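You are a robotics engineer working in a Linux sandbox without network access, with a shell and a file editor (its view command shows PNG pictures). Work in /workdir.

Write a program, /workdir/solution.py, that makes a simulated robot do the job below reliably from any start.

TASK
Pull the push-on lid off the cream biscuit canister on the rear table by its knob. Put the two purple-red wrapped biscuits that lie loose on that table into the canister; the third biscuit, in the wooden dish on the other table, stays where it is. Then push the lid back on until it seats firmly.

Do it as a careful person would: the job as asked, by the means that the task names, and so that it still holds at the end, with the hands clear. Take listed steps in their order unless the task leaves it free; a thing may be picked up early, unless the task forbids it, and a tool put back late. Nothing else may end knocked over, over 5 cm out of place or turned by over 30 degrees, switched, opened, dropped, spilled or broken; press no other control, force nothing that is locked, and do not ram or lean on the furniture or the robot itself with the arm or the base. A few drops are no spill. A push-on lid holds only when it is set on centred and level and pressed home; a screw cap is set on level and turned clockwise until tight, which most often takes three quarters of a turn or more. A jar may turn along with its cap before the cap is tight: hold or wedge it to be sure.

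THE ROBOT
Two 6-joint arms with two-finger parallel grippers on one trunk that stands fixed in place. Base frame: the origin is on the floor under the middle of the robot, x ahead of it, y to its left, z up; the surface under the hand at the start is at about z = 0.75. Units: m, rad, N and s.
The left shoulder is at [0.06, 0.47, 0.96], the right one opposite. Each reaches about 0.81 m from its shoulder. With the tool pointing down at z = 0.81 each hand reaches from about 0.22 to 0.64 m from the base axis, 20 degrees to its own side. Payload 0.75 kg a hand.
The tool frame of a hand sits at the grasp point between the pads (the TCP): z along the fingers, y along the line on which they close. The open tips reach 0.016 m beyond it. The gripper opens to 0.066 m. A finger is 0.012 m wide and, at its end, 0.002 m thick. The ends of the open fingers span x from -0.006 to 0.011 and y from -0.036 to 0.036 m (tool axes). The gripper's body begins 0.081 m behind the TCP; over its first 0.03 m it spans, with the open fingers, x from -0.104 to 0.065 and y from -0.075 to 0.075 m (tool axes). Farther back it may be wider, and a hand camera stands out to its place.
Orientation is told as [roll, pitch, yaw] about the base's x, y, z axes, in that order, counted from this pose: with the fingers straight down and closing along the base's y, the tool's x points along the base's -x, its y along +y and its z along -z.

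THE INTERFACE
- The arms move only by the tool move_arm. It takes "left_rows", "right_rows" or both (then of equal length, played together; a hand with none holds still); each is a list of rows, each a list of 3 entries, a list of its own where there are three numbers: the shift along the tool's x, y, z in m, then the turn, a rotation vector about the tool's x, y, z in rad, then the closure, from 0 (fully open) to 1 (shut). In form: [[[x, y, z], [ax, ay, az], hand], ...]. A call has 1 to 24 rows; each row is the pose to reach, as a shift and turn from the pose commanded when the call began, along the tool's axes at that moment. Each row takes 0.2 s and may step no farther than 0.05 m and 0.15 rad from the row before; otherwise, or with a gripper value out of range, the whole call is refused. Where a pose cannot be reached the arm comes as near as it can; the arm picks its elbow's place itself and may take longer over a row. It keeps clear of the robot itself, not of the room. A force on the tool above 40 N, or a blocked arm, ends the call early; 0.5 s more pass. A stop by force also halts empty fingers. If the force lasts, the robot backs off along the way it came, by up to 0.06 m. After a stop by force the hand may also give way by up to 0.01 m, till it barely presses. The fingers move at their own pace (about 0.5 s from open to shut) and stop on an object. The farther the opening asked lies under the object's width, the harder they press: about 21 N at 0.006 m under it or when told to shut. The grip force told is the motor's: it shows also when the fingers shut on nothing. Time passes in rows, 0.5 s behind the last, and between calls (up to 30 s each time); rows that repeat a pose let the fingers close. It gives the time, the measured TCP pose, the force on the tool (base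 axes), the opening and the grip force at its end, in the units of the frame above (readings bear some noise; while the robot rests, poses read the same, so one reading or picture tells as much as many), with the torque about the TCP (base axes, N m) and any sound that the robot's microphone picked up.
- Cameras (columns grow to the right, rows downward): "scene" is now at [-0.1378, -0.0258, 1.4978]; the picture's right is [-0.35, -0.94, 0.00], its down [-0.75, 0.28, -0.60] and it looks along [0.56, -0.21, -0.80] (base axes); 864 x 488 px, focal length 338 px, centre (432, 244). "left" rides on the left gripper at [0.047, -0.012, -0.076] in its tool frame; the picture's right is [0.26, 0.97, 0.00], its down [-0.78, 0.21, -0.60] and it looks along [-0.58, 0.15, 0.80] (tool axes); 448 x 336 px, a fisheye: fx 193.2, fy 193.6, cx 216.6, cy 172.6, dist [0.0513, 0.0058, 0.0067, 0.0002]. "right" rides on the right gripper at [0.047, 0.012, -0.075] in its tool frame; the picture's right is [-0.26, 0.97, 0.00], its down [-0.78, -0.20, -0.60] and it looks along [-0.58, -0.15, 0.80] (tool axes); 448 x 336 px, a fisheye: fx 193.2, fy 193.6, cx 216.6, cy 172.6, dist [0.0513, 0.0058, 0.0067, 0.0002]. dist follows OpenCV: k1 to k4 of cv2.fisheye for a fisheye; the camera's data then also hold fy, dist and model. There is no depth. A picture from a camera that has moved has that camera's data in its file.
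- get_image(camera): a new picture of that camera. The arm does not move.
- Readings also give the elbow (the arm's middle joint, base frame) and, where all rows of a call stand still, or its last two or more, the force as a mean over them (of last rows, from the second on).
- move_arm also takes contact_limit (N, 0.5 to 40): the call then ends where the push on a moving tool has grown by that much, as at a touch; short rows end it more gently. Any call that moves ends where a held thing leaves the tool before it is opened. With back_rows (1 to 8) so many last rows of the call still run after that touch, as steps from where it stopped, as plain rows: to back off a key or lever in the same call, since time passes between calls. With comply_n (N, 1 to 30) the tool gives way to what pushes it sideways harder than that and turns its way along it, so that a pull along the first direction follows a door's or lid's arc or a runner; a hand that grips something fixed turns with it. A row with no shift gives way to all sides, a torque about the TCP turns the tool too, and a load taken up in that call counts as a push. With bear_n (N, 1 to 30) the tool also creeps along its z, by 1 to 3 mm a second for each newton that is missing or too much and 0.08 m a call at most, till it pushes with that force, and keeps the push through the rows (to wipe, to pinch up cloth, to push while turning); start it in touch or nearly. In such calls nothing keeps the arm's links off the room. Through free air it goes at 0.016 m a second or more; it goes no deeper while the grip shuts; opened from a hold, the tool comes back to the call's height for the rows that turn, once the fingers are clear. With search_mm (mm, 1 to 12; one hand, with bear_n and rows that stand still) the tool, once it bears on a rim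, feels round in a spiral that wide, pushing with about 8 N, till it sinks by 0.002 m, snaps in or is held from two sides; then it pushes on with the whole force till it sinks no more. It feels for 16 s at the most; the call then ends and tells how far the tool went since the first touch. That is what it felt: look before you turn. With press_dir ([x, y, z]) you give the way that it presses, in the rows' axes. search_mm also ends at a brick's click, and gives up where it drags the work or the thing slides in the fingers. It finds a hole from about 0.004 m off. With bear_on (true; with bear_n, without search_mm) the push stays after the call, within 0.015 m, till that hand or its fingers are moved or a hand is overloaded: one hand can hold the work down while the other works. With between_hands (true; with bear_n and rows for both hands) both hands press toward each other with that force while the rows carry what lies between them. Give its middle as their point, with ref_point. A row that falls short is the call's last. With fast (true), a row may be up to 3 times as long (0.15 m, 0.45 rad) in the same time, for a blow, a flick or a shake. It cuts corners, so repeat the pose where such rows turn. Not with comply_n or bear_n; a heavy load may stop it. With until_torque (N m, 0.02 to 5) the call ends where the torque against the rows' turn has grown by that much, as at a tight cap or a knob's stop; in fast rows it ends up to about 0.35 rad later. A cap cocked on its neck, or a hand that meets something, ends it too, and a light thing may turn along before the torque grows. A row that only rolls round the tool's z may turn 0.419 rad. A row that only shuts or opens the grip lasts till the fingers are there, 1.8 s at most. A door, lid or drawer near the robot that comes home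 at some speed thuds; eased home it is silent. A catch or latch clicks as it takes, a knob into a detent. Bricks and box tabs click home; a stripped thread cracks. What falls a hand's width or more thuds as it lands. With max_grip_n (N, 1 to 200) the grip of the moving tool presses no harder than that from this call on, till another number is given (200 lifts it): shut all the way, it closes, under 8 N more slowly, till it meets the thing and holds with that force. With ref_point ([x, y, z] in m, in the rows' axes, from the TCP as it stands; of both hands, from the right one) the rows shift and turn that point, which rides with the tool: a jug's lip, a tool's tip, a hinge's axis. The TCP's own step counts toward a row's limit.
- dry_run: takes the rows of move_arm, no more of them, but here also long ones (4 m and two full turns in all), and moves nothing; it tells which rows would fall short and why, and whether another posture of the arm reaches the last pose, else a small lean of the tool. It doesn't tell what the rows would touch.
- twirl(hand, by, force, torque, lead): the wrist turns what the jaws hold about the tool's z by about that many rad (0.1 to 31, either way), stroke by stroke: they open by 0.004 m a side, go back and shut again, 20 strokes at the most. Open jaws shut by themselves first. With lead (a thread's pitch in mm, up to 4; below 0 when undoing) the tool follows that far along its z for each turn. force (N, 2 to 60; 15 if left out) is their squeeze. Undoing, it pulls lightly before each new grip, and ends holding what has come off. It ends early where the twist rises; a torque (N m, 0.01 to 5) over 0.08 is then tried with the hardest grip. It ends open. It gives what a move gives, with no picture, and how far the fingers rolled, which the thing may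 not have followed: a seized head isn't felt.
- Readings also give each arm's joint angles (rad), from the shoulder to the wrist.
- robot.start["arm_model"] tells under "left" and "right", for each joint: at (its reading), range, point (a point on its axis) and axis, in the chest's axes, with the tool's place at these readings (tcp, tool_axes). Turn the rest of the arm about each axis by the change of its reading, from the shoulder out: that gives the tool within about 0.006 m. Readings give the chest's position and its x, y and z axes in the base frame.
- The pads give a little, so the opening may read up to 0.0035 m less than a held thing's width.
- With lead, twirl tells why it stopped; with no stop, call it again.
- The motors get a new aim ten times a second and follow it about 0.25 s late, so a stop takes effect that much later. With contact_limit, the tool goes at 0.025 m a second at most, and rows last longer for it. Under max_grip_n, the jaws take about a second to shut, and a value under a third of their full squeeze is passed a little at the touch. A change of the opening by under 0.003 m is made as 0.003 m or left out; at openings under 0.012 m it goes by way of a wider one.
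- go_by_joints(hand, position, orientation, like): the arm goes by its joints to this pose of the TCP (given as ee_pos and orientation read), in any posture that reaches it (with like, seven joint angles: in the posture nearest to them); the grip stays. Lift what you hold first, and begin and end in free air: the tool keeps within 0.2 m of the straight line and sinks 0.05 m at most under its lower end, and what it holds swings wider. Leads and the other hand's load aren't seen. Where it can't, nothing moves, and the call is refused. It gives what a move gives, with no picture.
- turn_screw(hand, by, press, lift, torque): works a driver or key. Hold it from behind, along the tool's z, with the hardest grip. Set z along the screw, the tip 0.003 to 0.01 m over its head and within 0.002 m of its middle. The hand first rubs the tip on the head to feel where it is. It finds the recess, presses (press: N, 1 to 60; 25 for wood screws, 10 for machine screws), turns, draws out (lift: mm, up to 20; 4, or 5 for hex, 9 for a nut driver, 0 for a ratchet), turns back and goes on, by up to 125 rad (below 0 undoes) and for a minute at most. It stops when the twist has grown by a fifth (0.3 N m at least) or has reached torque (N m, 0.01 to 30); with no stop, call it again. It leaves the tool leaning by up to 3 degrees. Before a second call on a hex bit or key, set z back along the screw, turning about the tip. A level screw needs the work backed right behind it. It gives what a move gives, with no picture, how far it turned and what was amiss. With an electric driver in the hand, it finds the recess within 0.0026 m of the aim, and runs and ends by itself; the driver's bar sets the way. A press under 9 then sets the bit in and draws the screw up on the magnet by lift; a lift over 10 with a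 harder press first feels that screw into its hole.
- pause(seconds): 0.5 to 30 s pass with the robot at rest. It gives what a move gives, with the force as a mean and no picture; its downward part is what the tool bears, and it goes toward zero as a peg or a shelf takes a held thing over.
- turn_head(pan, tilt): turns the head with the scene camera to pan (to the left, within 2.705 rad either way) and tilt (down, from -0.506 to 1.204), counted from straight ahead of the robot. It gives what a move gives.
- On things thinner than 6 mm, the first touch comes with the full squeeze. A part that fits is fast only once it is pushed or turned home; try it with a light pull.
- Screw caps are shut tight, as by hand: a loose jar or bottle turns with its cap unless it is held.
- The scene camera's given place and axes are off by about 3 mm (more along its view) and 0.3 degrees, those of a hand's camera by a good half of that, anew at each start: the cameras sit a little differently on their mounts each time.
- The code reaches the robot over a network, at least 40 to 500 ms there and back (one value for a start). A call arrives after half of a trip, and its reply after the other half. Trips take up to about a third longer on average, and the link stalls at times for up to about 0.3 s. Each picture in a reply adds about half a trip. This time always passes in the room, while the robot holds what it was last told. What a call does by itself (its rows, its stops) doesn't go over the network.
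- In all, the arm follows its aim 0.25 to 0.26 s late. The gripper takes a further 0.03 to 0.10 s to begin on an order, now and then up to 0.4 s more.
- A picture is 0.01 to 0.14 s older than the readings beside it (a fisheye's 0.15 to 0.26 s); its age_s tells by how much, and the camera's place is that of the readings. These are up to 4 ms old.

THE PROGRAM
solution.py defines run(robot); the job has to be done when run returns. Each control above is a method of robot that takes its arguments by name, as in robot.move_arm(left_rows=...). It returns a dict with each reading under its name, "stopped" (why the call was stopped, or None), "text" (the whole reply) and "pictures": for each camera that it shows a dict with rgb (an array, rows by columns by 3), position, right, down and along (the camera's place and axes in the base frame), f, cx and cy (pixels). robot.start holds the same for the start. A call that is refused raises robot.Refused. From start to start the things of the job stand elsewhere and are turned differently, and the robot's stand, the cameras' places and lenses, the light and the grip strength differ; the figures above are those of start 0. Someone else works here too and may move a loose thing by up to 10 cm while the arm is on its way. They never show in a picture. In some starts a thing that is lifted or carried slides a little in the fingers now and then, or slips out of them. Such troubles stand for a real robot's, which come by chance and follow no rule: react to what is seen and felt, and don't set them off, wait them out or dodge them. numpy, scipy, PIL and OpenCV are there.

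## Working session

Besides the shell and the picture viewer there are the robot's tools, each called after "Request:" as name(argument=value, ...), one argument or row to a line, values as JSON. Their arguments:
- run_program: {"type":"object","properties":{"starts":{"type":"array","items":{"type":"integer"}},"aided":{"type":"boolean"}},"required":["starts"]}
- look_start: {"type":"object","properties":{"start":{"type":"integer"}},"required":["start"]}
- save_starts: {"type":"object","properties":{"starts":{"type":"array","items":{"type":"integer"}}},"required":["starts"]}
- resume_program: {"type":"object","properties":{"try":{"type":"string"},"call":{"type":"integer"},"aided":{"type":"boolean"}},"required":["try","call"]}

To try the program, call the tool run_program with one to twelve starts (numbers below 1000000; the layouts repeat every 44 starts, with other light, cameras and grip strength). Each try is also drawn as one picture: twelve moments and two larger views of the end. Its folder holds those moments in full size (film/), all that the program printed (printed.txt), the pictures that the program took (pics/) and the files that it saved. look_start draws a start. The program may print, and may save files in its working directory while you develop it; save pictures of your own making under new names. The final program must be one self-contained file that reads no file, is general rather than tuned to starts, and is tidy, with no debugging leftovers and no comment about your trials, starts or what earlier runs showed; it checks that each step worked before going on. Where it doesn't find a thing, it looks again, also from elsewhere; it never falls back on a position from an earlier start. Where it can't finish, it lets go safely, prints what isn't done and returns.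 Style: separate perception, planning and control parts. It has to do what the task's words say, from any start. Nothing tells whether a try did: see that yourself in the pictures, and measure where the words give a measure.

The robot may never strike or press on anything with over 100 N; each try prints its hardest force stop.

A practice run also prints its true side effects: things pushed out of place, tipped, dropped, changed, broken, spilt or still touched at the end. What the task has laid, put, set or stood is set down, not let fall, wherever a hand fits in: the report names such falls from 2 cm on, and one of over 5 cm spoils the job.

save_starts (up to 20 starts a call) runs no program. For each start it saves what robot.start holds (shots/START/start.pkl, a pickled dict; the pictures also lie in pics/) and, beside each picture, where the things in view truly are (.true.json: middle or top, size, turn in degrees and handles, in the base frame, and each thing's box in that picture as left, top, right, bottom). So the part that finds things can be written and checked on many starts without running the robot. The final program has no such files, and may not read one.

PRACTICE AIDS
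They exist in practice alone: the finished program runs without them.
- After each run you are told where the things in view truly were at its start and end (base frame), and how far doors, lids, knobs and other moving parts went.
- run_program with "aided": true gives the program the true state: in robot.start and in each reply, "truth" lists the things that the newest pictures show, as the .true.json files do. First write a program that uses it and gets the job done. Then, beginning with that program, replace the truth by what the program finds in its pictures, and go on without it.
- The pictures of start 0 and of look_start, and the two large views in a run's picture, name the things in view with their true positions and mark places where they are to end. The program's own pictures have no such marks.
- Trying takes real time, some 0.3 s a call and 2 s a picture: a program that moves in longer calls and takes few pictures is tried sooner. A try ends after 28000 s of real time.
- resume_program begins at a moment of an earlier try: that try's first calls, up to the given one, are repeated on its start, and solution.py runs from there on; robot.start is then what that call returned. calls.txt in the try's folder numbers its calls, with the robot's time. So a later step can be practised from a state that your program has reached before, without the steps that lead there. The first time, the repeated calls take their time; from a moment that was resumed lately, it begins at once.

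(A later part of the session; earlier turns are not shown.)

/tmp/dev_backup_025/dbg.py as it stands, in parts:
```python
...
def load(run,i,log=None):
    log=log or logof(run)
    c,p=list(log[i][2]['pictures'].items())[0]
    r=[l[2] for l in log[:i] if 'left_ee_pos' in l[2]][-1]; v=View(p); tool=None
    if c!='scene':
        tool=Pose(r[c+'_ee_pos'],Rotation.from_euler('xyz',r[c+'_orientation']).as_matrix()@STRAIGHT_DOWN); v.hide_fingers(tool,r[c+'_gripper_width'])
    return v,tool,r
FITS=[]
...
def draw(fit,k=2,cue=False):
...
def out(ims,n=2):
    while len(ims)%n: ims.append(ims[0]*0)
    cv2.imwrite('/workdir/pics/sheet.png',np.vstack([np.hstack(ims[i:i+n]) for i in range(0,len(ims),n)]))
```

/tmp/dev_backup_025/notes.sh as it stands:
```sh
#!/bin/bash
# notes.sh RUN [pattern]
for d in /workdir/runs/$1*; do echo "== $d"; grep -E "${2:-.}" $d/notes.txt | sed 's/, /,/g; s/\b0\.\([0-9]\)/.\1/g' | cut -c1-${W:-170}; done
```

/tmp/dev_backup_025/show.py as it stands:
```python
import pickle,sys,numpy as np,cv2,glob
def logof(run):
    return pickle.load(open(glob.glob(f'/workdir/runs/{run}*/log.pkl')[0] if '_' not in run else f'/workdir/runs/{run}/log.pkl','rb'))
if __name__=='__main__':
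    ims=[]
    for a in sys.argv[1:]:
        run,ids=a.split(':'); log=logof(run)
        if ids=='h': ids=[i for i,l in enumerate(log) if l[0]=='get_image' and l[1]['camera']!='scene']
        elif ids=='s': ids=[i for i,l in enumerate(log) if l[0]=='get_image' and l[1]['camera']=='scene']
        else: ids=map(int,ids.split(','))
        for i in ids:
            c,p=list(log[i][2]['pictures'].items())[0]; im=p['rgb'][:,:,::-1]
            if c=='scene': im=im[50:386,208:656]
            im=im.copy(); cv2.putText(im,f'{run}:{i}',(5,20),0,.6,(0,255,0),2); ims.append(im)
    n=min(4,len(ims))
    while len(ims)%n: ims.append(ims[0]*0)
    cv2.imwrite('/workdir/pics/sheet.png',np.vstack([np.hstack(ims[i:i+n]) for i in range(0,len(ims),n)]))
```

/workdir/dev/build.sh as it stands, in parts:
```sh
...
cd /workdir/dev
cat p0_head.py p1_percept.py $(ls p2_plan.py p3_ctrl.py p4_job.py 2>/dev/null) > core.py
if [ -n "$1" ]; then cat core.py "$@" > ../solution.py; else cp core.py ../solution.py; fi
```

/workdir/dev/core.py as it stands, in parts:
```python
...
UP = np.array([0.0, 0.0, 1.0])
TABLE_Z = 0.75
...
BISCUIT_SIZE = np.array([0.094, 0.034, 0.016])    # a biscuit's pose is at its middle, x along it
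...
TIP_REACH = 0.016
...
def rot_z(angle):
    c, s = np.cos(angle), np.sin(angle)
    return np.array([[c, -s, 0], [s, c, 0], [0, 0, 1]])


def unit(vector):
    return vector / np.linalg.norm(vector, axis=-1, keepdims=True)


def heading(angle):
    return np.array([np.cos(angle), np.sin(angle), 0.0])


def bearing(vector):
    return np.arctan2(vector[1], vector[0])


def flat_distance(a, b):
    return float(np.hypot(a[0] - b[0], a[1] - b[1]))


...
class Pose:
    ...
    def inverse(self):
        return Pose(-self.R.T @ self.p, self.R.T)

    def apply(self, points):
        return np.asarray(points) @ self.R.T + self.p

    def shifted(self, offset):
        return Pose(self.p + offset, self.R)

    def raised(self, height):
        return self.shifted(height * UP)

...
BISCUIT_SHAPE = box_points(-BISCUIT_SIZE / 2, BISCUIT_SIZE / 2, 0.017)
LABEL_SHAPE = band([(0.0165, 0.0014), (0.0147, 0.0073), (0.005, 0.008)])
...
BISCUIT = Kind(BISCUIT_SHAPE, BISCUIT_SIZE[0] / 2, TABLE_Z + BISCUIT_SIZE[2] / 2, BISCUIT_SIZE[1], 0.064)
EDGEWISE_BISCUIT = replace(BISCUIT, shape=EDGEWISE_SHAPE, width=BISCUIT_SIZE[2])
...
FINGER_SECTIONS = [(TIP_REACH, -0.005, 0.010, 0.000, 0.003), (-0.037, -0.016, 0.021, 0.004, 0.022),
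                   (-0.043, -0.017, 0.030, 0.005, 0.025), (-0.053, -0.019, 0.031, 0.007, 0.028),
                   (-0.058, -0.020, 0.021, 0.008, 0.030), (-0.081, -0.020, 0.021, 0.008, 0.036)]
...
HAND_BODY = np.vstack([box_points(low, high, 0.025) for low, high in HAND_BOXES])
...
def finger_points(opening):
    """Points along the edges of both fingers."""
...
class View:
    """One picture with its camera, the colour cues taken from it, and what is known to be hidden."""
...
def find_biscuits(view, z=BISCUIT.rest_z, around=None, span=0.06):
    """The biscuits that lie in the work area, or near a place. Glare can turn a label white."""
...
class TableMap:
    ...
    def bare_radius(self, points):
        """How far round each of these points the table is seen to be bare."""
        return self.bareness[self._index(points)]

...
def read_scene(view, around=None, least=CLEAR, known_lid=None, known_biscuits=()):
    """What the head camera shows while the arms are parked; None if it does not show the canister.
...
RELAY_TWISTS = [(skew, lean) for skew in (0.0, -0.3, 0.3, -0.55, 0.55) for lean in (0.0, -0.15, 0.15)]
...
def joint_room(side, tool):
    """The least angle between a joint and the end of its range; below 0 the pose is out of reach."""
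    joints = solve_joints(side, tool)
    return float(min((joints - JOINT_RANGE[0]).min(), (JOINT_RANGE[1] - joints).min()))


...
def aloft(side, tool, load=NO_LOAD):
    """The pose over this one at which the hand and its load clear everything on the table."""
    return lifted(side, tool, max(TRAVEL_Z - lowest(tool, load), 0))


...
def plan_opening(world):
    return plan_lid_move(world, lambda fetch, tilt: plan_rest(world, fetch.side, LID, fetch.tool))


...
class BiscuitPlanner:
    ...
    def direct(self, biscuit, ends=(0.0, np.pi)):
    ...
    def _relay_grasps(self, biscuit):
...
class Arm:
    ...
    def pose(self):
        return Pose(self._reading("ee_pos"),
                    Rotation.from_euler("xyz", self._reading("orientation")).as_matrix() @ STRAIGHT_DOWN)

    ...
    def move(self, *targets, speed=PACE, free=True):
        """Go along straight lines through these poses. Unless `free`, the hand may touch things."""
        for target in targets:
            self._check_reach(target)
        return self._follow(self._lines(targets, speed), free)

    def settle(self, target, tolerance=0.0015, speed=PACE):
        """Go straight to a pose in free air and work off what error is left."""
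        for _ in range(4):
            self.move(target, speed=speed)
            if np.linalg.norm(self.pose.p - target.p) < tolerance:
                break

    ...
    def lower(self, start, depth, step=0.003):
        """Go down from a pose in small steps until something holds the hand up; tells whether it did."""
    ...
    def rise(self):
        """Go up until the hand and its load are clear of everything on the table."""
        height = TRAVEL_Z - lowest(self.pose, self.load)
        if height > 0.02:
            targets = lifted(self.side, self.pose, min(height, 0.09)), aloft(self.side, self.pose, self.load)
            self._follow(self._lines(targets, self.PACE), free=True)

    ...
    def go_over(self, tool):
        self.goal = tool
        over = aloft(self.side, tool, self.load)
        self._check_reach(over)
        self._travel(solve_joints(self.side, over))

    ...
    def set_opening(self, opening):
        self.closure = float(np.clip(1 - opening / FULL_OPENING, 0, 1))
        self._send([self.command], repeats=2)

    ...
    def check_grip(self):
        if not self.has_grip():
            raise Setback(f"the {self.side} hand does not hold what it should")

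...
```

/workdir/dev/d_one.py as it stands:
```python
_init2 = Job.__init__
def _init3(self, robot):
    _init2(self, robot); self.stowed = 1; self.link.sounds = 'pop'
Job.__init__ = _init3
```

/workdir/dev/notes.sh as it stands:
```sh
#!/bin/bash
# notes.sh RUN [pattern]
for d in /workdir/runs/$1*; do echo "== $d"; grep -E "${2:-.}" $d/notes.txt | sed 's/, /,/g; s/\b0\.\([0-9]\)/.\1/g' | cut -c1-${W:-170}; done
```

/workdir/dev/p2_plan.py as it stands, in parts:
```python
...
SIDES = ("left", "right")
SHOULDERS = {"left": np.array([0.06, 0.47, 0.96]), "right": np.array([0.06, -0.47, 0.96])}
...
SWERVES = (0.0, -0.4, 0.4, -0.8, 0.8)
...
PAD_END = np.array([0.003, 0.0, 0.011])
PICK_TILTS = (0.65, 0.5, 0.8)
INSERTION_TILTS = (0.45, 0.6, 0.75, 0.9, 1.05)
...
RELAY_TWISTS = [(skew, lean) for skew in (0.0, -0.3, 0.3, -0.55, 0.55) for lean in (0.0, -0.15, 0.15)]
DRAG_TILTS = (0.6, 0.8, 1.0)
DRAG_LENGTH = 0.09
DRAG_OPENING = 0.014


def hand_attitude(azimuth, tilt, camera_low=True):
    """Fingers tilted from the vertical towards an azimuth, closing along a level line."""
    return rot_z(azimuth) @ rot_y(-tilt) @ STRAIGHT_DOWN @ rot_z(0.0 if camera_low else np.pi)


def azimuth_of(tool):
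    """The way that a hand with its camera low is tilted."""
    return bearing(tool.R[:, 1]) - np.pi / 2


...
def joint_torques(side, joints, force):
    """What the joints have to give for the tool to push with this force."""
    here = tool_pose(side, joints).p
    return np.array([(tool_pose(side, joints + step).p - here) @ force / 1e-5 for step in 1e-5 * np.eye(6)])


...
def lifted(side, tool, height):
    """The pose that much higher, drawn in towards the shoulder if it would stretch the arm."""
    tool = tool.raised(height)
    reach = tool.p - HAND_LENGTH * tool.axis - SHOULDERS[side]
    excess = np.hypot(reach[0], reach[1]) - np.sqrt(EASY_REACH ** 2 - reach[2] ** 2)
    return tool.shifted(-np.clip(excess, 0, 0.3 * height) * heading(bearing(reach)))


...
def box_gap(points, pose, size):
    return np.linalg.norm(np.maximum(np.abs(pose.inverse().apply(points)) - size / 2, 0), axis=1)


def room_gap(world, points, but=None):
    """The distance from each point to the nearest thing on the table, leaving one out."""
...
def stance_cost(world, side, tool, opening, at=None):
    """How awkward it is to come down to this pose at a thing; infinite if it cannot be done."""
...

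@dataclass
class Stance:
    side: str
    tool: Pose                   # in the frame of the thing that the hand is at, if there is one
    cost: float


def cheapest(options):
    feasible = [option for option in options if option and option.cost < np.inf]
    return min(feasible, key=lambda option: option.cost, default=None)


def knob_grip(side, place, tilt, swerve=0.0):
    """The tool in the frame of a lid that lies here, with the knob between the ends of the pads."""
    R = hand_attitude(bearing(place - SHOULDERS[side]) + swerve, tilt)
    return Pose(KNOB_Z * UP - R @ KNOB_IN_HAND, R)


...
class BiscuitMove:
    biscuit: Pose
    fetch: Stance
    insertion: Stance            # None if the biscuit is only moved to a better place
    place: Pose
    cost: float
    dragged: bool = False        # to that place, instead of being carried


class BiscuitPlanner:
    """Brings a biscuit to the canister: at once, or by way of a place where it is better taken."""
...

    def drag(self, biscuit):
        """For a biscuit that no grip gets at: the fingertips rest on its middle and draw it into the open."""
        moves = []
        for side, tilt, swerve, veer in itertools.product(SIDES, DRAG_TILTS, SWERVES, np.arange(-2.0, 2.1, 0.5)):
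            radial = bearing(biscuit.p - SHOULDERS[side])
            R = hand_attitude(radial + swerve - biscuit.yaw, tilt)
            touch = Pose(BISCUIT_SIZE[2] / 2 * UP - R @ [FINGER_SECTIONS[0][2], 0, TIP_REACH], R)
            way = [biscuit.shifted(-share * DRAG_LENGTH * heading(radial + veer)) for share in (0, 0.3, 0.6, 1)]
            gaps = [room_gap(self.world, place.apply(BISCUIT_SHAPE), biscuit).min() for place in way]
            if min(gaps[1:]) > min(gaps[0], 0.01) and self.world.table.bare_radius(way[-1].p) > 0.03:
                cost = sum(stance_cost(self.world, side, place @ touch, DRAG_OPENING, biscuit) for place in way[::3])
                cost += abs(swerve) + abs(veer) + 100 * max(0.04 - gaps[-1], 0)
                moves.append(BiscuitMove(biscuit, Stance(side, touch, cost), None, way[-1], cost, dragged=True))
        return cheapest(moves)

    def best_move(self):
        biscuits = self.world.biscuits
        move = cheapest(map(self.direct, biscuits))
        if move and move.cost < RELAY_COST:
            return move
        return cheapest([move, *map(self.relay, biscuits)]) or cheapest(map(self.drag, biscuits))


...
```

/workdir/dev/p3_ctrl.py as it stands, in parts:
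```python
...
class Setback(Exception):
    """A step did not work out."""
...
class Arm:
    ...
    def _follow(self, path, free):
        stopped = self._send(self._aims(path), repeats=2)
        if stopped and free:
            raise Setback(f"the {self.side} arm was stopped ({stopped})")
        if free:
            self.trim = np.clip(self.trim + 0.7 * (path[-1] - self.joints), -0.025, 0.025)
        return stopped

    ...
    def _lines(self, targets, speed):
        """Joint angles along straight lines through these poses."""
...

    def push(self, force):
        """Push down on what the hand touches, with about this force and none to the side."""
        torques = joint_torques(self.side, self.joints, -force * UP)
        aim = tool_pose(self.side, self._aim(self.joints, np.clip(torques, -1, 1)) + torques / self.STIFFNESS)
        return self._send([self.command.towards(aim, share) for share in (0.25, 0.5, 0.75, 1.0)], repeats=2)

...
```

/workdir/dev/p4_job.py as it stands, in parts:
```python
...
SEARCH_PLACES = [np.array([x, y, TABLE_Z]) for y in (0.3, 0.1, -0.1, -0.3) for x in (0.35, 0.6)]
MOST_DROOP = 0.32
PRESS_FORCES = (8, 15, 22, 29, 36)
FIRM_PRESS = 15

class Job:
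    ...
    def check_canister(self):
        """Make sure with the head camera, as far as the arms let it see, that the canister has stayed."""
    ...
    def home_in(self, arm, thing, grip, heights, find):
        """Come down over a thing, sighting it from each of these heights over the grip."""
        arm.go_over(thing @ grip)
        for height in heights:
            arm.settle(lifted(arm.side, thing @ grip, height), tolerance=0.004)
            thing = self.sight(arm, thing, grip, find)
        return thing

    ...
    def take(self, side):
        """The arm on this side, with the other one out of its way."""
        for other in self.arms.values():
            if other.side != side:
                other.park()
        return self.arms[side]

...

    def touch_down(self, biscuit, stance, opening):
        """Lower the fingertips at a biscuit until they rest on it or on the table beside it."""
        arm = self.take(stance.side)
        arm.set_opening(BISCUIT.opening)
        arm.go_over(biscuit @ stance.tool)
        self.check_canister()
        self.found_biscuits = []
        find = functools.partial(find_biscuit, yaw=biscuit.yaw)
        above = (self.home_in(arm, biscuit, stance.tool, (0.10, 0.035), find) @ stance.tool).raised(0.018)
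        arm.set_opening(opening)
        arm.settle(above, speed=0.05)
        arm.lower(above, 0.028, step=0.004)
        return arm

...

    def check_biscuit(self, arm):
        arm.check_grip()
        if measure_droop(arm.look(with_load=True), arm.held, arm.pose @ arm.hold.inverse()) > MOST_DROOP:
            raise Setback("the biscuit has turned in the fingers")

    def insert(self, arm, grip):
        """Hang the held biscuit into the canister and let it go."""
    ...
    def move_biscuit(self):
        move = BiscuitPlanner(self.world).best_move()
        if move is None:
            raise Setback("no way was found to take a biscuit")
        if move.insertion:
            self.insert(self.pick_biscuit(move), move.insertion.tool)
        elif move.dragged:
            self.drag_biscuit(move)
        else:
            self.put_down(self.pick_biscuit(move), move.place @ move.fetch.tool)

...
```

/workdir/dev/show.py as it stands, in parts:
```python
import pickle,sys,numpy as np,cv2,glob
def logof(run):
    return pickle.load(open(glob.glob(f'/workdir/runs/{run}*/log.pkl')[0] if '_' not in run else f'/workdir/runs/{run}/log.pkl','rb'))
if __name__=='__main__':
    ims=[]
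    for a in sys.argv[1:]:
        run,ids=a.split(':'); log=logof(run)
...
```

Request:
resume_program(
  try="runs/029_start91",
  call=144,
  aided=true,
)

```text
start 91: the program ran to its end; ended at 737 s after 298 calls; force stops 0; side effects: none; picture: runs/033_start91/film.png
truly, at the start (base frame, m): biscuit canister middle [0.553, 0.015, 0.817], turned -113.0 degrees; wrapped biscuit middle [0.338, -0.137, 0.758], turned 63.0 degrees; wrapped biscuit middle [0.454, 0.219, 0.758], turned 20.0 degrees; lid middle [0.553, 0.015, 0.893], turned -113.0 degrees
truly, at the end (base frame, m): biscuit canister middle [0.543, 0.04, 0.817], turned -113.0 degrees; wrapped biscuit middle [0.543, 0.04, 0.769], turned -10.0 degrees; wrapped biscuit middle [0.542, 0.039, 0.788], turned -33.0 degrees; plastic wrapping film middle [0.508, 0.48, 0.754], its own corners [[0.669, 0.426, 0.758], [0.592, 0.63, 0.754], [0.354, 0.524, 0.762], [0.425, 0.371, 0.782]], 90% lying open
truly, parts that move: glasses case lid turns from 0 (shut) to 95 (open) degrees: -0 at the start, -0 to -0 on the way, -0 at the end
Setback: a thing is not where it was seen.
Done: both biscuits are in the canister, and the lid has snapped home.
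END unseen bis[0.543, 0.04, 0.817]t0 wra[0.543, 0.04, 0.769]t12 wra[0.542, 0.039, 0.788]t14 [[0.543, 0.04, 0.769], [0.542, 0.039, 0.788]]
```

```bash
cd /workdir/dev; W=150 ./notes.sh 033 "drag_bis|lower|find_biscuits|SETB|pick_bis" | sed 's/bis\[[^ ]* //; s/lid\[[^ ]* //; s/wra\[.5[47][^ ]*,.8\]t[0-9]*//' | head -48
```

```text
== /workdir/runs/033_start91
  3 find_biscuits S [ .6266 -.0932  .758 ] tilt[0. 0.] yaw113 sup0.99 seen1.00
  3 > drag_biscuit  wra[.622,-.089,.758]t0
  8 find_biscuits H [ .6199 -.0788  .7575] tilt[ .4 -.3] yaw112 sup1.00 seen0.41
 10 find_biscuits H [ .6316 -.0944  .7448] tilt[3.6 2.2] yaw19 sup0.64 seen1.00
 12 find_biscuits H [ .61   -.0794  .7648] tilt[-2.7 -2.6] yaw112 sup0.97 seen0.79
 24 lower False sunk [-1.4 -1.4 24.9]  wra[.622,-.089,.758]t0
 28 find_biscuits S [ .6267 -.0932  .758 ] tilt[0. 0.] yaw113 sup0.99 seen1.00
 28 > drag_biscuit  wra[.622,-.089,.758]t0
 33 find_biscuits H [ .6199 -.079   .7576] tilt[ .5 -.5] yaw112 sup1.00 seen0.38
 35 find_biscuits H [ .6323 -.0948  .7442] tilt[2.8 2.5] yaw19 sup0.62 seen1.00
 37 find_biscuits H [ .6095 -.0798  .7646] tilt[-3.7 -3.9] yaw113 sup0.96 seen0.89
 49 lower False sunk [-1.  -1.3 25.8]  wra[.622,-.089,.758]t0
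 53 find_biscuits S [ .6266 -.0933  .758 ] tilt[0. 0.] yaw113 sup1.00 seen1.00
 53 > drag_biscuit  wra[.622,-.089,.758]t0
 58 find_biscuits H [ .6214 -.0786  .7551] tilt[ .5 -.4] yaw112 sup1.00 seen0.47
 60 find_biscuits H [ .6336 -.0958  .7436] tilt[2.  2.1] yaw19 sup0.60 seen1.00
 62 find_biscuits H [ .6102 -.0797  .764 ] tilt[-3.2 -3.2] yaw112 sup0.94 seen0.84
 72 lower False sunk [-1.   .1 25.1]  wra[.622,-.089,.758]t0
 76 find_biscuits S [ .6267 -.0932  .758 ] tilt[0. 0.] yaw113 sup0.99 seen1.00
 76 > drag_biscuit  wra[.622,-.089,.758]t0
 81 find_biscuits H [ .6134 -.0906  .7589] tilt[ .3 -.1] yaw22 sup0.90 seen0.38
 83 find_biscuits H [ .6223 -.0835  .7579] tilt[0. 0.] yaw110 sup0.58 seen0.26
 85 find_biscuits H [ .6073 -.0806  .7628] tilt[-3.6 -5.3] yaw115 sup0.88 seen1.00
 94 lower False sunk [-.7 -.7 24.7]  wra[.622,-.089,.758]t0
 98 find_biscuits S [ .6264 -.0933  .758 ] tilt[0. 0.] yaw113 sup0.99 seen1.00
 98 > drag_biscuit  wra[.622,-.089,.758]t0
103 find_biscuits H [ .6193 -.0789  .7576] tilt[ .3 -.3] yaw112 sup1.00 seen0.38
105 find_biscuits H [ .6316 -.0945  .7452] tilt[2.7 2.6] yaw19 sup0.64 seen1.00
107 find_biscuits H [ .6108 -.0798  .7652] tilt[-3.1 -3.5] yaw113 sup0.92 seen0.91
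116 lower False sunk [-1.  -1.1 25.5]  wra[.622,-.089,.758]t0
120 find_biscuits S [ .6265 -.0932  .758 ] tilt[0. 0.] yaw113 sup0.99 seen1.00
120 > drag_biscuit  wra[.622,-.089,.758]t0
125 find_biscuits H [ .6141 -.0906  .758 ] tilt[ .3 -.9] yaw23 sup0.90 seen0.36
127 find_biscuits H 
127 SETBACK a thing is not where it was seen
130 find_biscuits S [ .6265 -.0932  .758 ] tilt[0. 0.] yaw113 sup1.00 seen1.00
130 > drag_biscuit  wra[.622,-.089,.758]t0
135 find_biscuits H [ .618  -.0853  .7698] tilt[-0. -1.] yaw111 sup0.99 seen1.00
137 find_biscuits H [ .6143 -.0874  .7673] tilt[-4.7 -1.7] yaw111 sup0.95 seen1.00
147 lower False sunk [-1.7 -.9 22.9]  wra[.622,-.089,.758]t0
151 find_biscuits S [ .6035 -.096   .758 ] tilt[0. 0.] yaw111 sup1.00 seen1.00
151 > drag_biscuit  wra[.598,-.093,.758]t0
156 find_biscuits H [ .595  -.0886  .7685] tilt[ 2.3 -.4] yaw110 sup1.00 seen1.00
158 find_biscuits H [ .5916 -.0905  .7665] tilt[-3.7 -1.6] yaw110 sup0.96 seen1.00
168 lower False sunk [-1.2 -1.1 22.3]  wra[.6,-.092,.758]t0
172 find_biscuits S [ .5642 -.0999  .758 ] tilt[0. 0.] yaw110 sup0.99 seen1.00
172 > pick_biscuit  wra[.559,-.097,.758]t0
```

```bash
cd /workdir/dev; python - <<'E'
from dbg import *
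np.set_printoptions(precision=3)
log=logof('033_start91')
for k in list(range(18,27))+list(range(144,150)):
    r=log[k][2]
    if 'right_ee_pos' in r: print(k,np.array(r['right_ee_pos']),r['right_wrist_force'],[t['centre'] for t in r.get('truth',[]) if 'wrapped' in t['name'] and t['centre'][2]<.77][:1])
ims=[]
for i in (8,10,12,137):
    v,tool,r=load('033_start91',i,log); FITS.clear(); s=find_biscuits(v,around=[.62,-.09])[0]
    ims.append(draw((v,[(LABEL_SHAPE,'red',.04,80)],s),1)[30:260,60:390]); print(tool.p,tool.axis)
out(ims,4)
E
```

```text
18 [ 0.602 -0.084  0.806] [-7.7, -8.0, 6.5] [[0.622, -0.089, 0.758]]
19 [ 0.602 -0.085  0.802] [-11.0, -10.2, 7.4] [[0.622, -0.089, 0.758]]
20 [ 0.602 -0.085  0.796] [-13.2, -11.8, 7.6] [[0.622, -0.089, 0.758]]
21 [ 0.602 -0.085  0.792] [-9.3, -7.8, 6.3] [[0.622, -0.089, 0.758]]
22 [ 0.599 -0.086  0.785] [-12.8, -11.9, 6.0] [[0.622, -0.089, 0.758]]
23 [ 0.601 -0.084  0.785] [-13.0, -11.3, 7.7] [[0.622, -0.089, 0.758]]
24 [ 0.603 -0.083  0.785] [-9.0, -6.0, 6.8] [[0.622, -0.089, 0.758]]
25 [ 0.513 -0.091  0.778] [12.3, 12.1, -10.9] [[0.622, -0.089, 0.758]]
26 [ 0.513 -0.089  0.954] [-0.9, -1.7, -8.7] [[0.622, -0.089, 0.758]]
144 [ 0.609 -0.092  0.795] [-11.5, -9.2, 5.9] [[0.622, -0.089, 0.758]]
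145 [ 0.61  -0.089  0.796] [-4.8, -2.1, 3.8] [[0.622, -0.089, 0.758]]
146 [ 0.61  -0.089  0.79 ] [-18.0, -15.1, 5.8] [[0.622, -0.089, 0.758]]
147 [ 0.61  -0.089  0.79 ] [12.6, 8.9, 6.1] [[0.622, -0.089, 0.758]]
148 [ 0.521 -0.097  0.785] [12.1, 12.1, -9.3] [[0.598, -0.093, 0.758]]
149 [ 0.52  -0.095  0.953] [-0.7, -2.6, -10.3] [[0.598, -0.093, 0.758]]
[ 0.621 -0.092  0.885] [ 0.703  0.135 -0.698]
[ 0.616 -0.082  0.82 ] [ 0.702  0.127 -0.701]
[ 0.616 -0.082  0.851] [ 0.704  0.131 -0.698]
[ 0.618 -0.089  0.832] [ 0.481  0.318 -0.817]
```

View /workdir/pics/sheet.png

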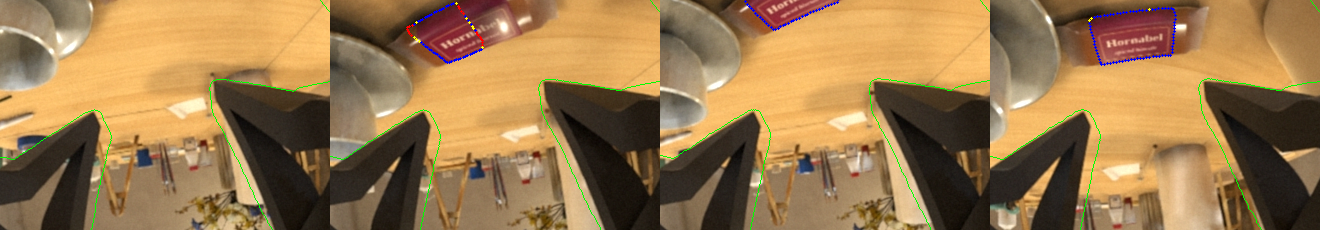

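```bash
cd /workdir/dev; python - <<'E'
j=open('p4_job.py').read()
old=j[j.index("    def touch_down("):j.index("    def check_biscuit(")]
j=j.replace(old,'''    def touch_down(self, move):
        """Lower the fingertips until they rest on the table beside a biscuit or, to drag it, on its top."""
        arm, grip = self.take(move.fetch.side), move.fetch.tool
        arm.set_opening(BISCUIT.opening)
        arm.go_over(move.biscuit @ grip)
        self.check_canister()
        self.found_biscuits = []
        in_view = grip.shifted(-0.035 * heading(azimuth_of(grip))) if move.dragged else grip
        find = functools.partial(find_biscuit, yaw=move.biscuit.yaw)
        above = (self.home_in(arm, move.biscuit, in_view, (0.10, 0.035), find) @ grip).raised(0.018)
        if move.dragged:
            arm.set_opening(DRAG_OPENING)
        arm.settle(above, speed=0.05)
        arm.lower(above, 0.028, step=0.004)
        return arm

    def pick_biscuit(self, move):
        arm = self.touch_down(move)
        arm.grip(move.fetch.tool, BISCUIT, EDGEWISE_BISCUIT)
        arm.move(arm.pose.raised(0.03), speed=0.05, free=False)
        arm.check_grip()
        return arm

    def drag_biscuit(self, move):
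        arm = self.touch_down(move)
        bearing_down = arm.pose.raised(-0.014)
        arm.move(bearing_down, bearing_down.shifted(move.place.p - move.biscuit.p), speed=0.04, free=False)
        arm.rise()

''')
open('p4_job.py','w').write(j)
p=open('p2_plan.py').read()
p=p.replace("cost += abs(swerve) + abs(veer) + 100","cost += tilt + abs(swerve) + abs(veer) + 100")
open('p2_plan.py','w').write(p)
E
cat >> d_one.py <<'E'
MOST_STEPS = 2
E
./build.sh dwrap.py d_one.py
```

```text
(no output)
```

Request:
resume_program(
  try="runs/029_start91",
  call=144,
  aided=true,
)

```text
start 91: the program ran to its end; ended at 316 s after 44 calls; force stops 0; side effects: none; picture: runs/034_start91/film.png
truly, at the start (base frame, m): biscuit canister middle [0.553, 0.015, 0.817], turned -113.0 degrees; wrapped biscuit middle [0.338, -0.137, 0.758], turned 63.0 degrees; wrapped biscuit middle [0.454, 0.219, 0.758], turned 20.0 degrees; lid middle [0.553, 0.015, 0.893], turned -113.0 degrees
truly, at the end (base frame, m): biscuit canister middle [0.542, 0.038, 0.817], turned -111.0 degrees; wrapped biscuit middle [0.573, 0.033, 0.8], turned -9.0 degrees; wrapped biscuit middle [0.626, -0.086, 0.758], turned 115.0 degrees; lid middle [0.455, -0.438, 0.772], turned 161.0 degrees; glass pebble middle [0.317, 0.404, 0.753], turned -70.0 degrees; glass pebble middle [0.298, 0.381, 0.753], turned -150.0 degrees; glass pebble middle [0.317, 0.364, 0.753], turned 170.0 degrees; plastic wrapping film middle [0.508, 0.48, 0.754], its own corners [[0.669, 0.426, 0.758], [0.592, 0.63, 0.754], [0.354, 0.524, 0.762], [0.425, 0.371, 0.782]], 90% lying open; glass pebble middle [0.267, 0.36, 0.753], turned -30.0 degrees; glass pebble middle [0.276, 0.335, 0.753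], turned -110.0 degrees
truly, parts that move: glasses case lid turns from 0 (shut) to 95 (open) degrees: -0 at the start, -0 to -0 on the way, -0 at the end
Not done: 1 of the biscuits did not get into the canister, and the lid has not been pushed home over both biscuits.
END lid[ -87. -476. -121.] t0 can[0.542, 0.038, 0.817] t0 [[0.573, 0.033, 0.8], [0.626, -0.086, 0.758]]
```

```bash
cd /workdir/dev; W=110 ./notes.sh 034 "find_biscuits H"; python - <<'E'
from dbg import *
np.set_printoptions(precision=3)
log=logof('034_start91')
for k in range(11,23):
    r=log[k][2]
    if 'right_ee_pos' in r: print(k,np.array(r['right_ee_pos']),r['right_gripper_width'],r['right_wrist_force'],[t['centre'] for t in r.get('truth',[]) if 'wrapped' in t['name'] and t['centre'][2]<.77][:1])
E
```

```text
== /workdir/runs/034_start91
  9 find_biscuits H [ .6068 -.0781  .7681] tilt[-2.9 -2.2] yaw112 sup0.97 seen0.85
 11 find_biscuits H [ .584  -.0852  .7689] tilt[ .6 -1.4] yaw113 sup0.75 seen1.00
 30 find_biscuits H [ .6066 -.0782  .7679] tilt[-2.6 -2. ] yaw112 sup0.99 seen0.84
 32 find_biscuits H [ .5982 -.0797  .761 ] tilt[-4.8 -4.7] yaw113 sup0.81 seen1.00
12 [ 0.562 -0.09   0.826] 0.014 [2.0, 2.7, 4.1] [[0.622, -0.089, 0.758]]
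13 [ 0.58  -0.088  0.812] 0.014 [-13.7, -13.5, 4.8] [[0.622, -0.089, 0.758]]
14 [ 0.58  -0.088  0.809] 0.014 [-12.7, -13.7, 5.5] [[0.622, -0.089, 0.758]]
15 [ 0.58  -0.087  0.806] 0.014 [-11.5, -10.1, 6.4] [[0.622, -0.089, 0.758]]
16 [ 0.58  -0.087  0.802] 0.014 [-11.5, -11.7, 6.4] [[0.622, -0.089, 0.758]]
17 [ 0.58  -0.087  0.798] 0.014 [-8.1, -7.1, 6.4] [[0.622, -0.089, 0.758]]
18 [ 0.58  -0.087  0.794] 0.014 [3.7, 4.3, 4.2] [[0.622, -0.089, 0.758]]
19 [ 0.579 -0.088  0.788] 0.014 [-9.4, -7.6, 6.5] [[0.622, -0.089, 0.758]]
20 [ 0.58  -0.087  0.786] 0.014 [-13.2, -11.6, 7.8] [[0.622, -0.089, 0.758]]
21 [ 0.49  -0.095  0.773] 0.014 [11.6, 12.0, -10.9] [[0.622, -0.089, 0.758]]
22 [ 0.488 -0.096  0.954] 0.014 [-1.0, -0.9, -8.3] [[0.622, -0.089, 0.758]]
```

```bash
cd /workdir/dev; python - <<'E'
from dbg import *
np.set_printoptions(precision=3)
log=logof('034_start91'); ims=[]
for i in (9,11,32):
    v,tool,r=load('034_start91',i,log); FITS.clear(); s=find_biscuits(v,.768,around=[.61,-.085])[0]
    f=[f for f in FITS if f[2] is s][0]; print([(len(f[1][0][0]),f[1][0][0][:,2].max(),round(f[2].support,2),f[2].pose.p) for f in FITS])
    ims.append(draw(f,1)[0:200,60:390]); print(tool.p,tool.axis)
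out(ims,3)
E
```

```text
[(12, np.float64(0.008), np.float64(0.97), array([ 0.607, -0.078,  0.768])), (12, np.float64(0.008), np.float64(0.57), array([ 0.596, -0.075,  0.768]))]
[ 0.586 -0.1    0.886] [ 0.705  0.137 -0.696]
[(12, np.float64(0.008), np.float64(0.74), array([ 0.584, -0.085,  0.769])), (12, np.float64(0.008), np.float64(0.38), array([ 0.548, -0.09 ,  0.783])), (12, np.float64(0.008), np.float64(0.75), array([ 0.584, -0.085,  0.769])), (12, np.float64(0.008), np.float64(0.38), array([ 0.548, -0.09 ,  0.782])), (12, np.float64(0.0255), np.float64(0.42), array([ 0.52 , -0.074,  0.787])), (12, np.float64(0.0255), np.float64(0.3), array([ 0.572, -0.091,  0.766])), (12, np.float64(0.0255), np.float64(0.42), array([ 0.52 , -0.074,  0.787])), (12, np.float64(0.0255), np.float64(0.3), array([ 0.572, -0.091,  0.765]))]
[ 0.562 -0.09   0.827] [ 0.737  0.155 -0.658]
[(12, np.float64(0.008), np.float64(0.8), array([ 0.598, -0.08 ,  0.761])), (12, np.float64(0.008), np.float64(0.69), array([ 0.602, -0.073,  0.756])), (12, np.float64(0.008), np.float64(0.82), array([ 0.598, -0.08 ,  0.761])), (12, np.float64(0.008), np.float64(0.41), array([ 0.583, -0.081,  0.777]))]
[ 0.563 -0.087  0.829] [ 0.738  0.141 -0.659]
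```

View /workdir/pics/sheet.png

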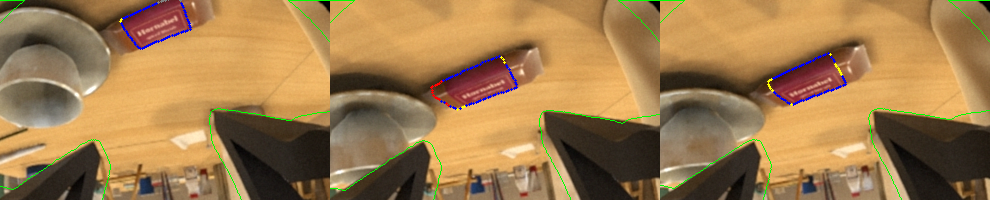

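```bash
cd /workdir/dev; python - <<'E'
j=open('p4_job.py').read()
old=j[j.index("    def touch_down("):j.index("    def check_biscuit(")]
j=j.replace(old,'''    def pick_biscuit(self, move):
        arm, grip = self.take(move.fetch.side), move.fetch.tool
        arm.set_opening(BISCUIT.opening)
        arm.go_over(move.biscuit @ grip)
        self.check_canister()
        find = functools.partial(find_biscuit, yaw=move.biscuit.yaw)
        arm.touch_down(self.home_in(arm, move.biscuit, grip, (0.10, 0.035), find) @ grip)
        arm.grip(grip, BISCUIT, EDGEWISE_BISCUIT)
        arm.move(arm.pose.raised(0.03), speed=0.05, free=False)
        arm.check_grip()
        return arm

    def drag_biscuit(self, move):
        arm, touch = self.take(move.fetch.side), move.biscuit @ move.fetch.tool
        arm.set_opening(DRAG_OPENING)
        arm.go_over(touch)
        self.check_canister()
        arm.move(lifted(arm.side, touch, 0.06))
        arm.touch_down(touch)
        arm.wipe(move.place.p - move.biscuit.p, DRAG_FORCE)
        arm.rise()

''')
j=j.replace('''            raise Setback("no way was found to take a biscuit")
''','''            raise Setback("no way was found to take a biscuit")
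        self.found_biscuits = []
''')
j=j.replace("MOST_DROOP = 0.32\n","MOST_DROOP = 0.32\nDRAG_FORCE = 8\n")
open('p4_job.py','w').write(j)
c=open('p3_ctrl.py').read()
c=c.replace('''    def push(self, force):''','''    def touch_down(self, target):
        """Come down until the fingertips rest on something, which is expected at this pose."""
        above = target.raised(0.018)
        self.settle(above, speed=0.05)
        self.lower(above, 0.028, step=0.004)

    def wipe(self, way, force):
        """Go this way while bearing down with about this force."""
        path = self._lines((self.pose, self.pose.shifted(way)), speed=0.04)
        self._follow([joints + joint_torques(self.side, joints, -force * UP) / self.STIFFNESS for joints in path],
                     free=False)

    def push(self, force):''')
open('p3_ctrl.py','w').write(c)
p=open('p2_plan.py').read()
p=p.replace("R @ [FINGER_SECTIONS[0][2], 0, TIP_REACH], R)","R @ FINGER_TIP, R)")
p=p.replace("PICK_TILTS = (","FINGER_TIP = np.array([0.010, 0.0, TIP_REACH])      # its corner that is lowest when the hand is tilted\nPICK_TILTS = (")
open('p2_plan.py','w').write(p)
E
./build.sh dwrap.py d_one.py
```

```text
(no output)
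```

Request:
resume_program(
  try="runs/029_start91",
  call=144,
  aided=true,
)

```text
start 91: the program ran to its end; ended at 310 s after 38 calls; force stops 0; side effects: none; picture: runs/035_start91/film.png
truly, at the start (base frame, m): biscuit canister middle [0.553, 0.015, 0.817], turned -113.0 degrees; wrapped biscuit middle [0.338, -0.137, 0.758], turned 63.0 degrees; wrapped biscuit middle [0.454, 0.219, 0.758], turned 20.0 degrees; lid middle [0.553, 0.015, 0.893], turned -113.0 degrees
truly, at the end (base frame, m): biscuit canister middle [0.542, 0.038, 0.817], turned -111.0 degrees; wrapped biscuit middle [0.573, 0.033, 0.8], turned -9.0 degrees; wrapped biscuit middle [0.625, -0.087, 0.758], turned 112.0 degrees; lid middle [0.455, -0.438, 0.772], turned 161.0 degrees; glass pebble middle [0.317, 0.404, 0.753], turned -70.0 degrees; glass pebble middle [0.298, 0.381, 0.753], turned -150.0 degrees; glass pebble middle [0.317, 0.364, 0.753], turned 170.0 degrees; plastic wrapping film middle [0.508, 0.48, 0.754], its own corners [[0.669, 0.426, 0.758], [0.592, 0.63, 0.754], [0.354, 0.524, 0.762], [0.425, 0.371, 0.782]], 90% lying open; glass pebble middle [0.267, 0.36, 0.753], turned -30.0 degrees; glass pebble middle [0.276, 0.335, 0.753], turned -110.0 degrees
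truly, parts that move: glasses case lid turns from 0 (shut) to 95 (open) degrees: -0 at the start, -0 to -0 on the way, -0 at the end
Not done: 1 of the biscuits did not get into the canister, and the lid has not been pushed home over both biscuits.
END lid[ -87. -476. -121.] t0 can[0.542, 0.038, 0.817] t0 [[0.573, 0.033, 0.8], [0.625, -0.087, 0.758]]
```

```bash
cd /workdir/dev; python - <<'E'
from dbg import *
np.set_printoptions(precision=3)
log=logof('035_start91')
for k in range(8,20):
    r=log[k][2]
    if 'right_ee_pos' in r: print(k,np.array(r['right_ee_pos']),r['right_wrist_force'],[(t['centre'],t['tilt']) for t in r.get('truth',[]) if 'wrapped' in t['name'] and t['centre'][2]<.77][:1])
E
ls ../runs/035_start91/film | tr '\n' ' '
```

```text
8 [ 0.622 -0.095  0.805] [-11.1, -8.3, 6.5] [([0.622, -0.089, 0.758], 0)]
9 [ 0.623 -0.095  0.802] [-14.7, -13.8, 7.8] [([0.622, -0.089, 0.758], 0)]
10 [ 0.623 -0.093  0.804] [-13.5, -12.8, 4.0] [([0.622, -0.089, 0.758], 0)]
11 [ 0.621 -0.095  0.798] [10.7, 7.6, -0.8] [([0.622, -0.089, 0.758], 0)]
12 [ 0.622 -0.093  0.8  ] [-14.2, -14.0, 6.7] [([0.622, -0.089, 0.758], 0)]
13 [ 0.621 -0.094  0.795] [-1.6, -0.9, 4.1] [([0.622, -0.089, 0.758], 0)]
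14 [ 0.622 -0.092  0.793] [-8.7, -6.8, 5.6] [([0.622, -0.089, 0.758], 0)]
15 [ 0.623 -0.092  0.791] [0.6, 0.7, 5.1] [([0.622, -0.089, 0.758], 0)]
16 [ 0.623 -0.093  0.787] [0.6, 0.9, 4.7] [([0.622, -0.089, 0.758], 0)]
17 [ 0.624 -0.092  0.787] [-14.5, -11.6, 10.0] [([0.623, -0.089, 0.758], 0)]
18 [ 0.625 -0.092  0.787] [2.6, 1.7, -1.7] [([0.623, -0.089, 0.758], 0)]
19 [ 0.532 -0.102  0.777] [12.2, 11.4, -11.4] [([0.623, -0.089, 0.758], 0)]
00_234s.png 01_239s.png 02_239s.png 03_250s.png 04_264s.png 05_264s.png 06_276s.png 07_276s.png 08_286s.png 09_304s.png 10_304s.png 11_310s.png 
```

```bash
cd /workdir/dev; python - <<'E'
p=open('p2_plan.py').read()
old=p[p.index("    def drag(self, biscuit):"):p.index("    def best_move(self):")]
p=p.replace(old,'''    def sweep(self, biscuit):
        """For a biscuit that no grip gets at: the fingertips go down beside it and sweep it into the open."""
        moves = []
        for side, veer in itertools.product(SIDES, np.arange(-2.0, 2.1, 0.4)):
            radial = bearing(biscuit.p - SHOULDERS[side])
            way = -SWEEP_LENGTH * heading(radial + veer)
            gaps = [room_gap(self.world, biscuit.apply(BISCUIT_SHAPE) + share * way, biscuit).min()
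                    for share in (0, 0.3, 0.6, 1)]
            if min(gaps[1:]) < min(gaps[0], 0.01) or self.world.table.bare_radius(biscuit.p + way) < 0.03:
                continue
            for tilt, swerve in itertools.product(SWEEP_TILTS, SWERVES):
                tool = sweep_start(biscuit, way, hand_attitude(radial + swerve, tilt))
                end = Pose(tool.p + sweep_stroke(biscuit, way, tool), tool.R)
                cost = sum(stance_cost(self.world, side, pose, SWEEP_OPENING, biscuit) for pose in (tool, end))
                cost += abs(swerve) + abs(veer) + 100 * max(0.04 - gaps[-1], 0)
                moves.append(BiscuitSweep(side, tool, end.p - tool.p, cost))
        return cheapest(moves)

''')
p=p.replace('''                end = Pose(tool.p + sweep_stroke(biscuit, way, tool), tool.R)
                cost = sum(stance_cost(self.world, side, pose, SWEEP_OPENING, biscuit) for pose in (tool, end))
''','''                cost = sum(stance_cost(self.world, side, pose, SWEEP_OPENING, biscuit)
                           for pose in (tool, tool.shifted(way)))
''').replace("BiscuitSweep(side, tool, end.p - tool.p, cost)","Sweep(side, tool, way, cost)")
p=p.replace("map(self.drag, biscuits)","map(self.sweep, biscuits)")
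p=p.replace('''    dragged: bool = False        # to that place, instead of being carried
''','''

@dataclass
class Sweep:
    side: str
    tool: Pose
    way: np.ndarray
    cost: float


def sweep_start(biscuit, way, R):
    """The tool with this attitude and its tips on the table, just clear of a biscuit that it is to push this way."""
    tool = Pose([biscuit.p[0], biscuit.p[1], TABLE_Z] - R @ FINGER_TIP, R)
    while box_gap(tool.apply(finger_points(SWEEP_OPENING)), biscuit, BISCUIT_SIZE).min() < 0.005:
        tool = tool.shifted(-0.005 * unit(way))
    return tool
''')
p=p.replace('''DRAG_TILTS = (0.6, 0.8, 1.0)
DRAG_LENGTH = 0.09
DRAG_OPENING = 0.014
''','''SWEEP_TILTS = (0.4, 0.6, 0.8)
SWEEP_LENGTH = 0.09
SWEEP_OPENING = 0.014
''')
open('p2_plan.py','w').write(p)
j=open('p4_job.py').read()
old=j[j.index("    def drag_biscuit("):j.index("    def check_biscuit(")]
j=j.replace(old,'''    def sweep_biscuit(self, sweep):
        arm = self.take(sweep.side)
        arm.set_opening(SWEEP_OPENING)
        arm.go_over(sweep.tool)
        self.check_canister()
        arm.move(lifted(arm.side, sweep.tool, 0.06))
        arm.touch_down(sweep.tool)
        arm.move(arm.pose.shifted(sweep.way), speed=0.04, free=False)
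        arm.rise()

''')
j=j.replace('''        if move.insertion:
            self.insert(self.pick_biscuit(move), move.insertion.tool)
        elif move.dragged:
            self.drag_biscuit(move)
''','''        if isinstance(move, Sweep):
            self.sweep_biscuit(move)
        elif move.insertion:
            self.insert(self.pick_biscuit(move), move.insertion.tool)
''').replace("DRAG_FORCE = 8\n","")
open('p4_job.py','w').write(j)
c=open('p3_ctrl.py').read()
c=c[:c.index("    def wipe(")]+c[c.index("    def push("):]
open('p3_ctrl.py','w').write(c)
w=open('dwrap.py').read().replace('drag_biscuit','sweep_biscuit'); open('dwrap.py','w').write(w)
E
sed -i 's/^MOST_STEPS = 2/MOST_STEPS = 3/' d_one.py; ./build.sh dwrap.py d_one.py
python - <<'E'
from dbg import *
import time
v,_,_=load('029_start91',145); W=read_scene(v); t0=time.time(); m=BiscuitPlanner(W).best_move()
print(time.time()-t0,m and (m.side,m.cost,m.tool.p,m.way,m.tool.axis))
E
```

```text
3.651228427886963 None
```

Request:
resume_program(
  try="runs/029_start91",
  call=144,
  aided=true,
)

```text
start 91: the program ran to its end; ended at 248 s after 5 calls; force stops 0; side effects: none; picture: runs/036_start91/film.png
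truly, at the start (base frame, m): biscuit canister middle [0.553, 0.015, 0.817], turned -113.0 degrees; wrapped biscuit middle [0.338, -0.137, 0.758], turned 63.0 degrees; wrapped biscuit middle [0.454, 0.219, 0.758], turned 20.0 degrees; lid middle [0.553, 0.015, 0.893], turned -113.0 degrees
truly, at the end (base frame, m): biscuit canister middle [0.542, 0.038, 0.817], turned -111.0 degrees; wrapped biscuit middle [0.573, 0.033, 0.8], turned -9.0 degrees; wrapped biscuit middle [0.622, -0.089, 0.758], turned 113.0 degrees; lid middle [0.455, -0.438, 0.772], turned 161.0 degrees; glass pebble middle [0.317, 0.404, 0.753], turned -70.0 degrees; glass pebble middle [0.298, 0.381, 0.753], turned -150.0 degrees; glass pebble middle [0.317, 0.364, 0.753], turned 170.0 degrees; plastic wrapping film middle [0.508, 0.48, 0.754], its own corners [[0.669, 0.426, 0.758], [0.592, 0.63, 0.754], [0.354, 0.524, 0.762], [0.425, 0.371, 0.782]], 90% lying open; glass pebble middle [0.267, 0.36, 0.753], turned -30.0 degrees; glass pebble middle [0.276, 0.335, 0.753], turned -110.0 degrees
Setback: no way was found to take a biscuit.
Setback: no way was found to take a biscuit.
Setback: no way was found to take a biscuit.
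Not done: 1 of the biscuits did not get into the canister, and the lid has not been pushed home over both biscuits.
END lid[ -87. -476. -121.] t0 can[0.542, 0.038, 0.817] t0 [[0.573, 0.033, 0.8], [0.622, -0.089, 0.758]]
```

```bash
cd /workdir/dev; python - <<'E'
from dbg import *
np.set_printoptions(precision=3)
v,_,_=load('029_start91',145); W=read_scene(v); b=W.biscuits[0]; side='right'; radial=bearing(b.p-SHOULDERS[side])
for veer in (-1.2,-.8,-.4,0):
    way=-.09*heading(radial+veer); print(veer,np.array([room_gap(W,b.apply(BISCUIT_SHAPE)+s*way,b).min() for s in (0,.3,.6,1)]))
    for tilt in (.6,.8):
        o=''
        for sw in (-.4,0,.4):
            t=sweep_start(b,way,hand_attitude(radial+sw,tilt)); o+=f' | d{flat_distance(t.p+t.R@FINGER_TIP,b.p):.3f} room {joint_room(side,t):.2f} {joint_room(side,aloft(side,t)):.2f} gap {room_gap(W,t.apply(finger_points(.014)),b).min():.3f} {room_gap(W,t.apply(HAND_BODY)).min():.3f}'
        print('  ',tilt,o)
print([ (t['name'],t['centre'],t['size']) for t in logof('029_start91')[145][2]['truth'] if t['name'] in('saucer',)])
E
```

```text
-1.2 [0.011 0.027 0.005 0.   ]
   0.6  | d0.075 room -0.14 0.36 gap 0.000 0.000 | d0.080 room -0.09 0.36 gap 0.000 0.000 | d0.070 room -0.28 0.33 gap 0.000 0.000
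   0.8  | d0.085 room 0.04 0.36 gap 0.000 0.000 | d0.080 room 0.08 0.36 gap 0.000 0.000 | d0.070 room -0.00 0.36 gap 0.000 0.000
-0.8 [0.011 0.022 0.019 0.009]
   0.6  | d0.055 room -0.28 0.29 gap 0.005 0.000 | d0.055 room -0.28 0.36 gap 0.000 0.000 | d0.060 room -0.28 0.18 gap 0.000 0.000
   0.8  | d0.065 room -0.05 0.36 gap 0.000 0.000 | d0.070 room -0.01 0.36 gap 0.000 0.000 | d0.075 room -0.28 0.36 gap 0.000 0.000
-0.4 [0.011 0.011 0.016 0.039]
   0.6  | d0.050 room -0.28 0.19 gap 0.021 0.000 | d0.045 room -0.28 0.35 gap 0.005 0.000 | d0.050 room -0.28 0.16 gap 0.011 0.000
   0.8  | d0.060 room -0.16 0.36 gap 0.020 0.000 | d0.055 room -0.01 0.36 gap 0.000 0.000 | d0.060 room -0.28 0.36 gap 0.005 0.000
0 [0.011 0.005 0.    0.005]
   0.6  | d0.050 room -0.28 0.12 gap 0.035 0.000 | d0.045 room -0.28 0.32 gap 0.025 0.000 | d0.050 room -0.28 0.12 gap 0.023 0.000
   0.8  | d0.060 room -0.28 0.36 gap 0.032 0.000 | d0.055 room -0.04 0.36 gap 0.020 0.000 | d0.060 room -0.28 0.36 gap 0.016 0.000
[]
```

```bash
cd /workdir/dev; cat > t_mc2.py <<'E'
import pickle,sys,collections
from core import *
import core
from multiprocessing import Pool
D=pickle.load(open('survey.pkl','rb'))
T0=list(RELAY_TWISTS); T1=[(s,l) for s in (0,-.3,.3,-.55,.55,-.7,.7) for l in (0,-.15,.15,-.3,.3) if (s,l) not in T0]
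def one(s):
    rng=np.random.default_rng(s); W=read_scene(View(D[s][0])); m=plan_opening(W)
    W.lid=Pose((m.leave.tool@m.fetch.tool.inverse()).p); W.is_open=True; W.biscuits=[]; P=BiscuitPlanner(W); R=[]
    while len(R)<14:
        b=Pose(W.canister.p*[1,1,0]+[0,0,.758]+heading(rng.uniform(0,6.28))*rng.uniform(.07,.17),rot_z(rng.uniform(0,3.14))); W.biscuits=[b]
        if room_gap(W,b.apply(BISCUIT_SHAPE),b).min()<.001: continue
        far=min(flat_distance(b.p,x) for x in SHOULDERS.values())
        core.RELAY_TWISTS=T0
        if P.direct(b) or P._relay_grasps(b): R.append(('ok',far)); continue
        core.RELAY_TWISTS=T1
        R.append((('wide' if P._relay_grasps(b) else '')+('sweep' if P.sweep(b) else '') or 'none',far))
    return R
if __name__=='__main__':
    R=sum(Pool(2).map(one,sorted(D)),[])
    for lo,hi in ((0,.6),(.6,.66),(.66,.72),(.72,1)): print(lo,hi,dict(collections.Counter(k for k,f in R if lo<=f<hi)))
E
timeout 575 python t_mc2.py
```

```text
0 0.6 {'ok': 292, 'wide': 11, 'none': 3}
0.6 0.66 {'ok': 49, 'wide': 2, 'none': 7, 'sweep': 1, 'widesweep': 1}
0.66 0.72 {'none': 20, 'ok': 19, 'widesweep': 2, 'wide': 7}
0.72 1 {'none': 30, 'ok': 2, 'wide': 2}
```

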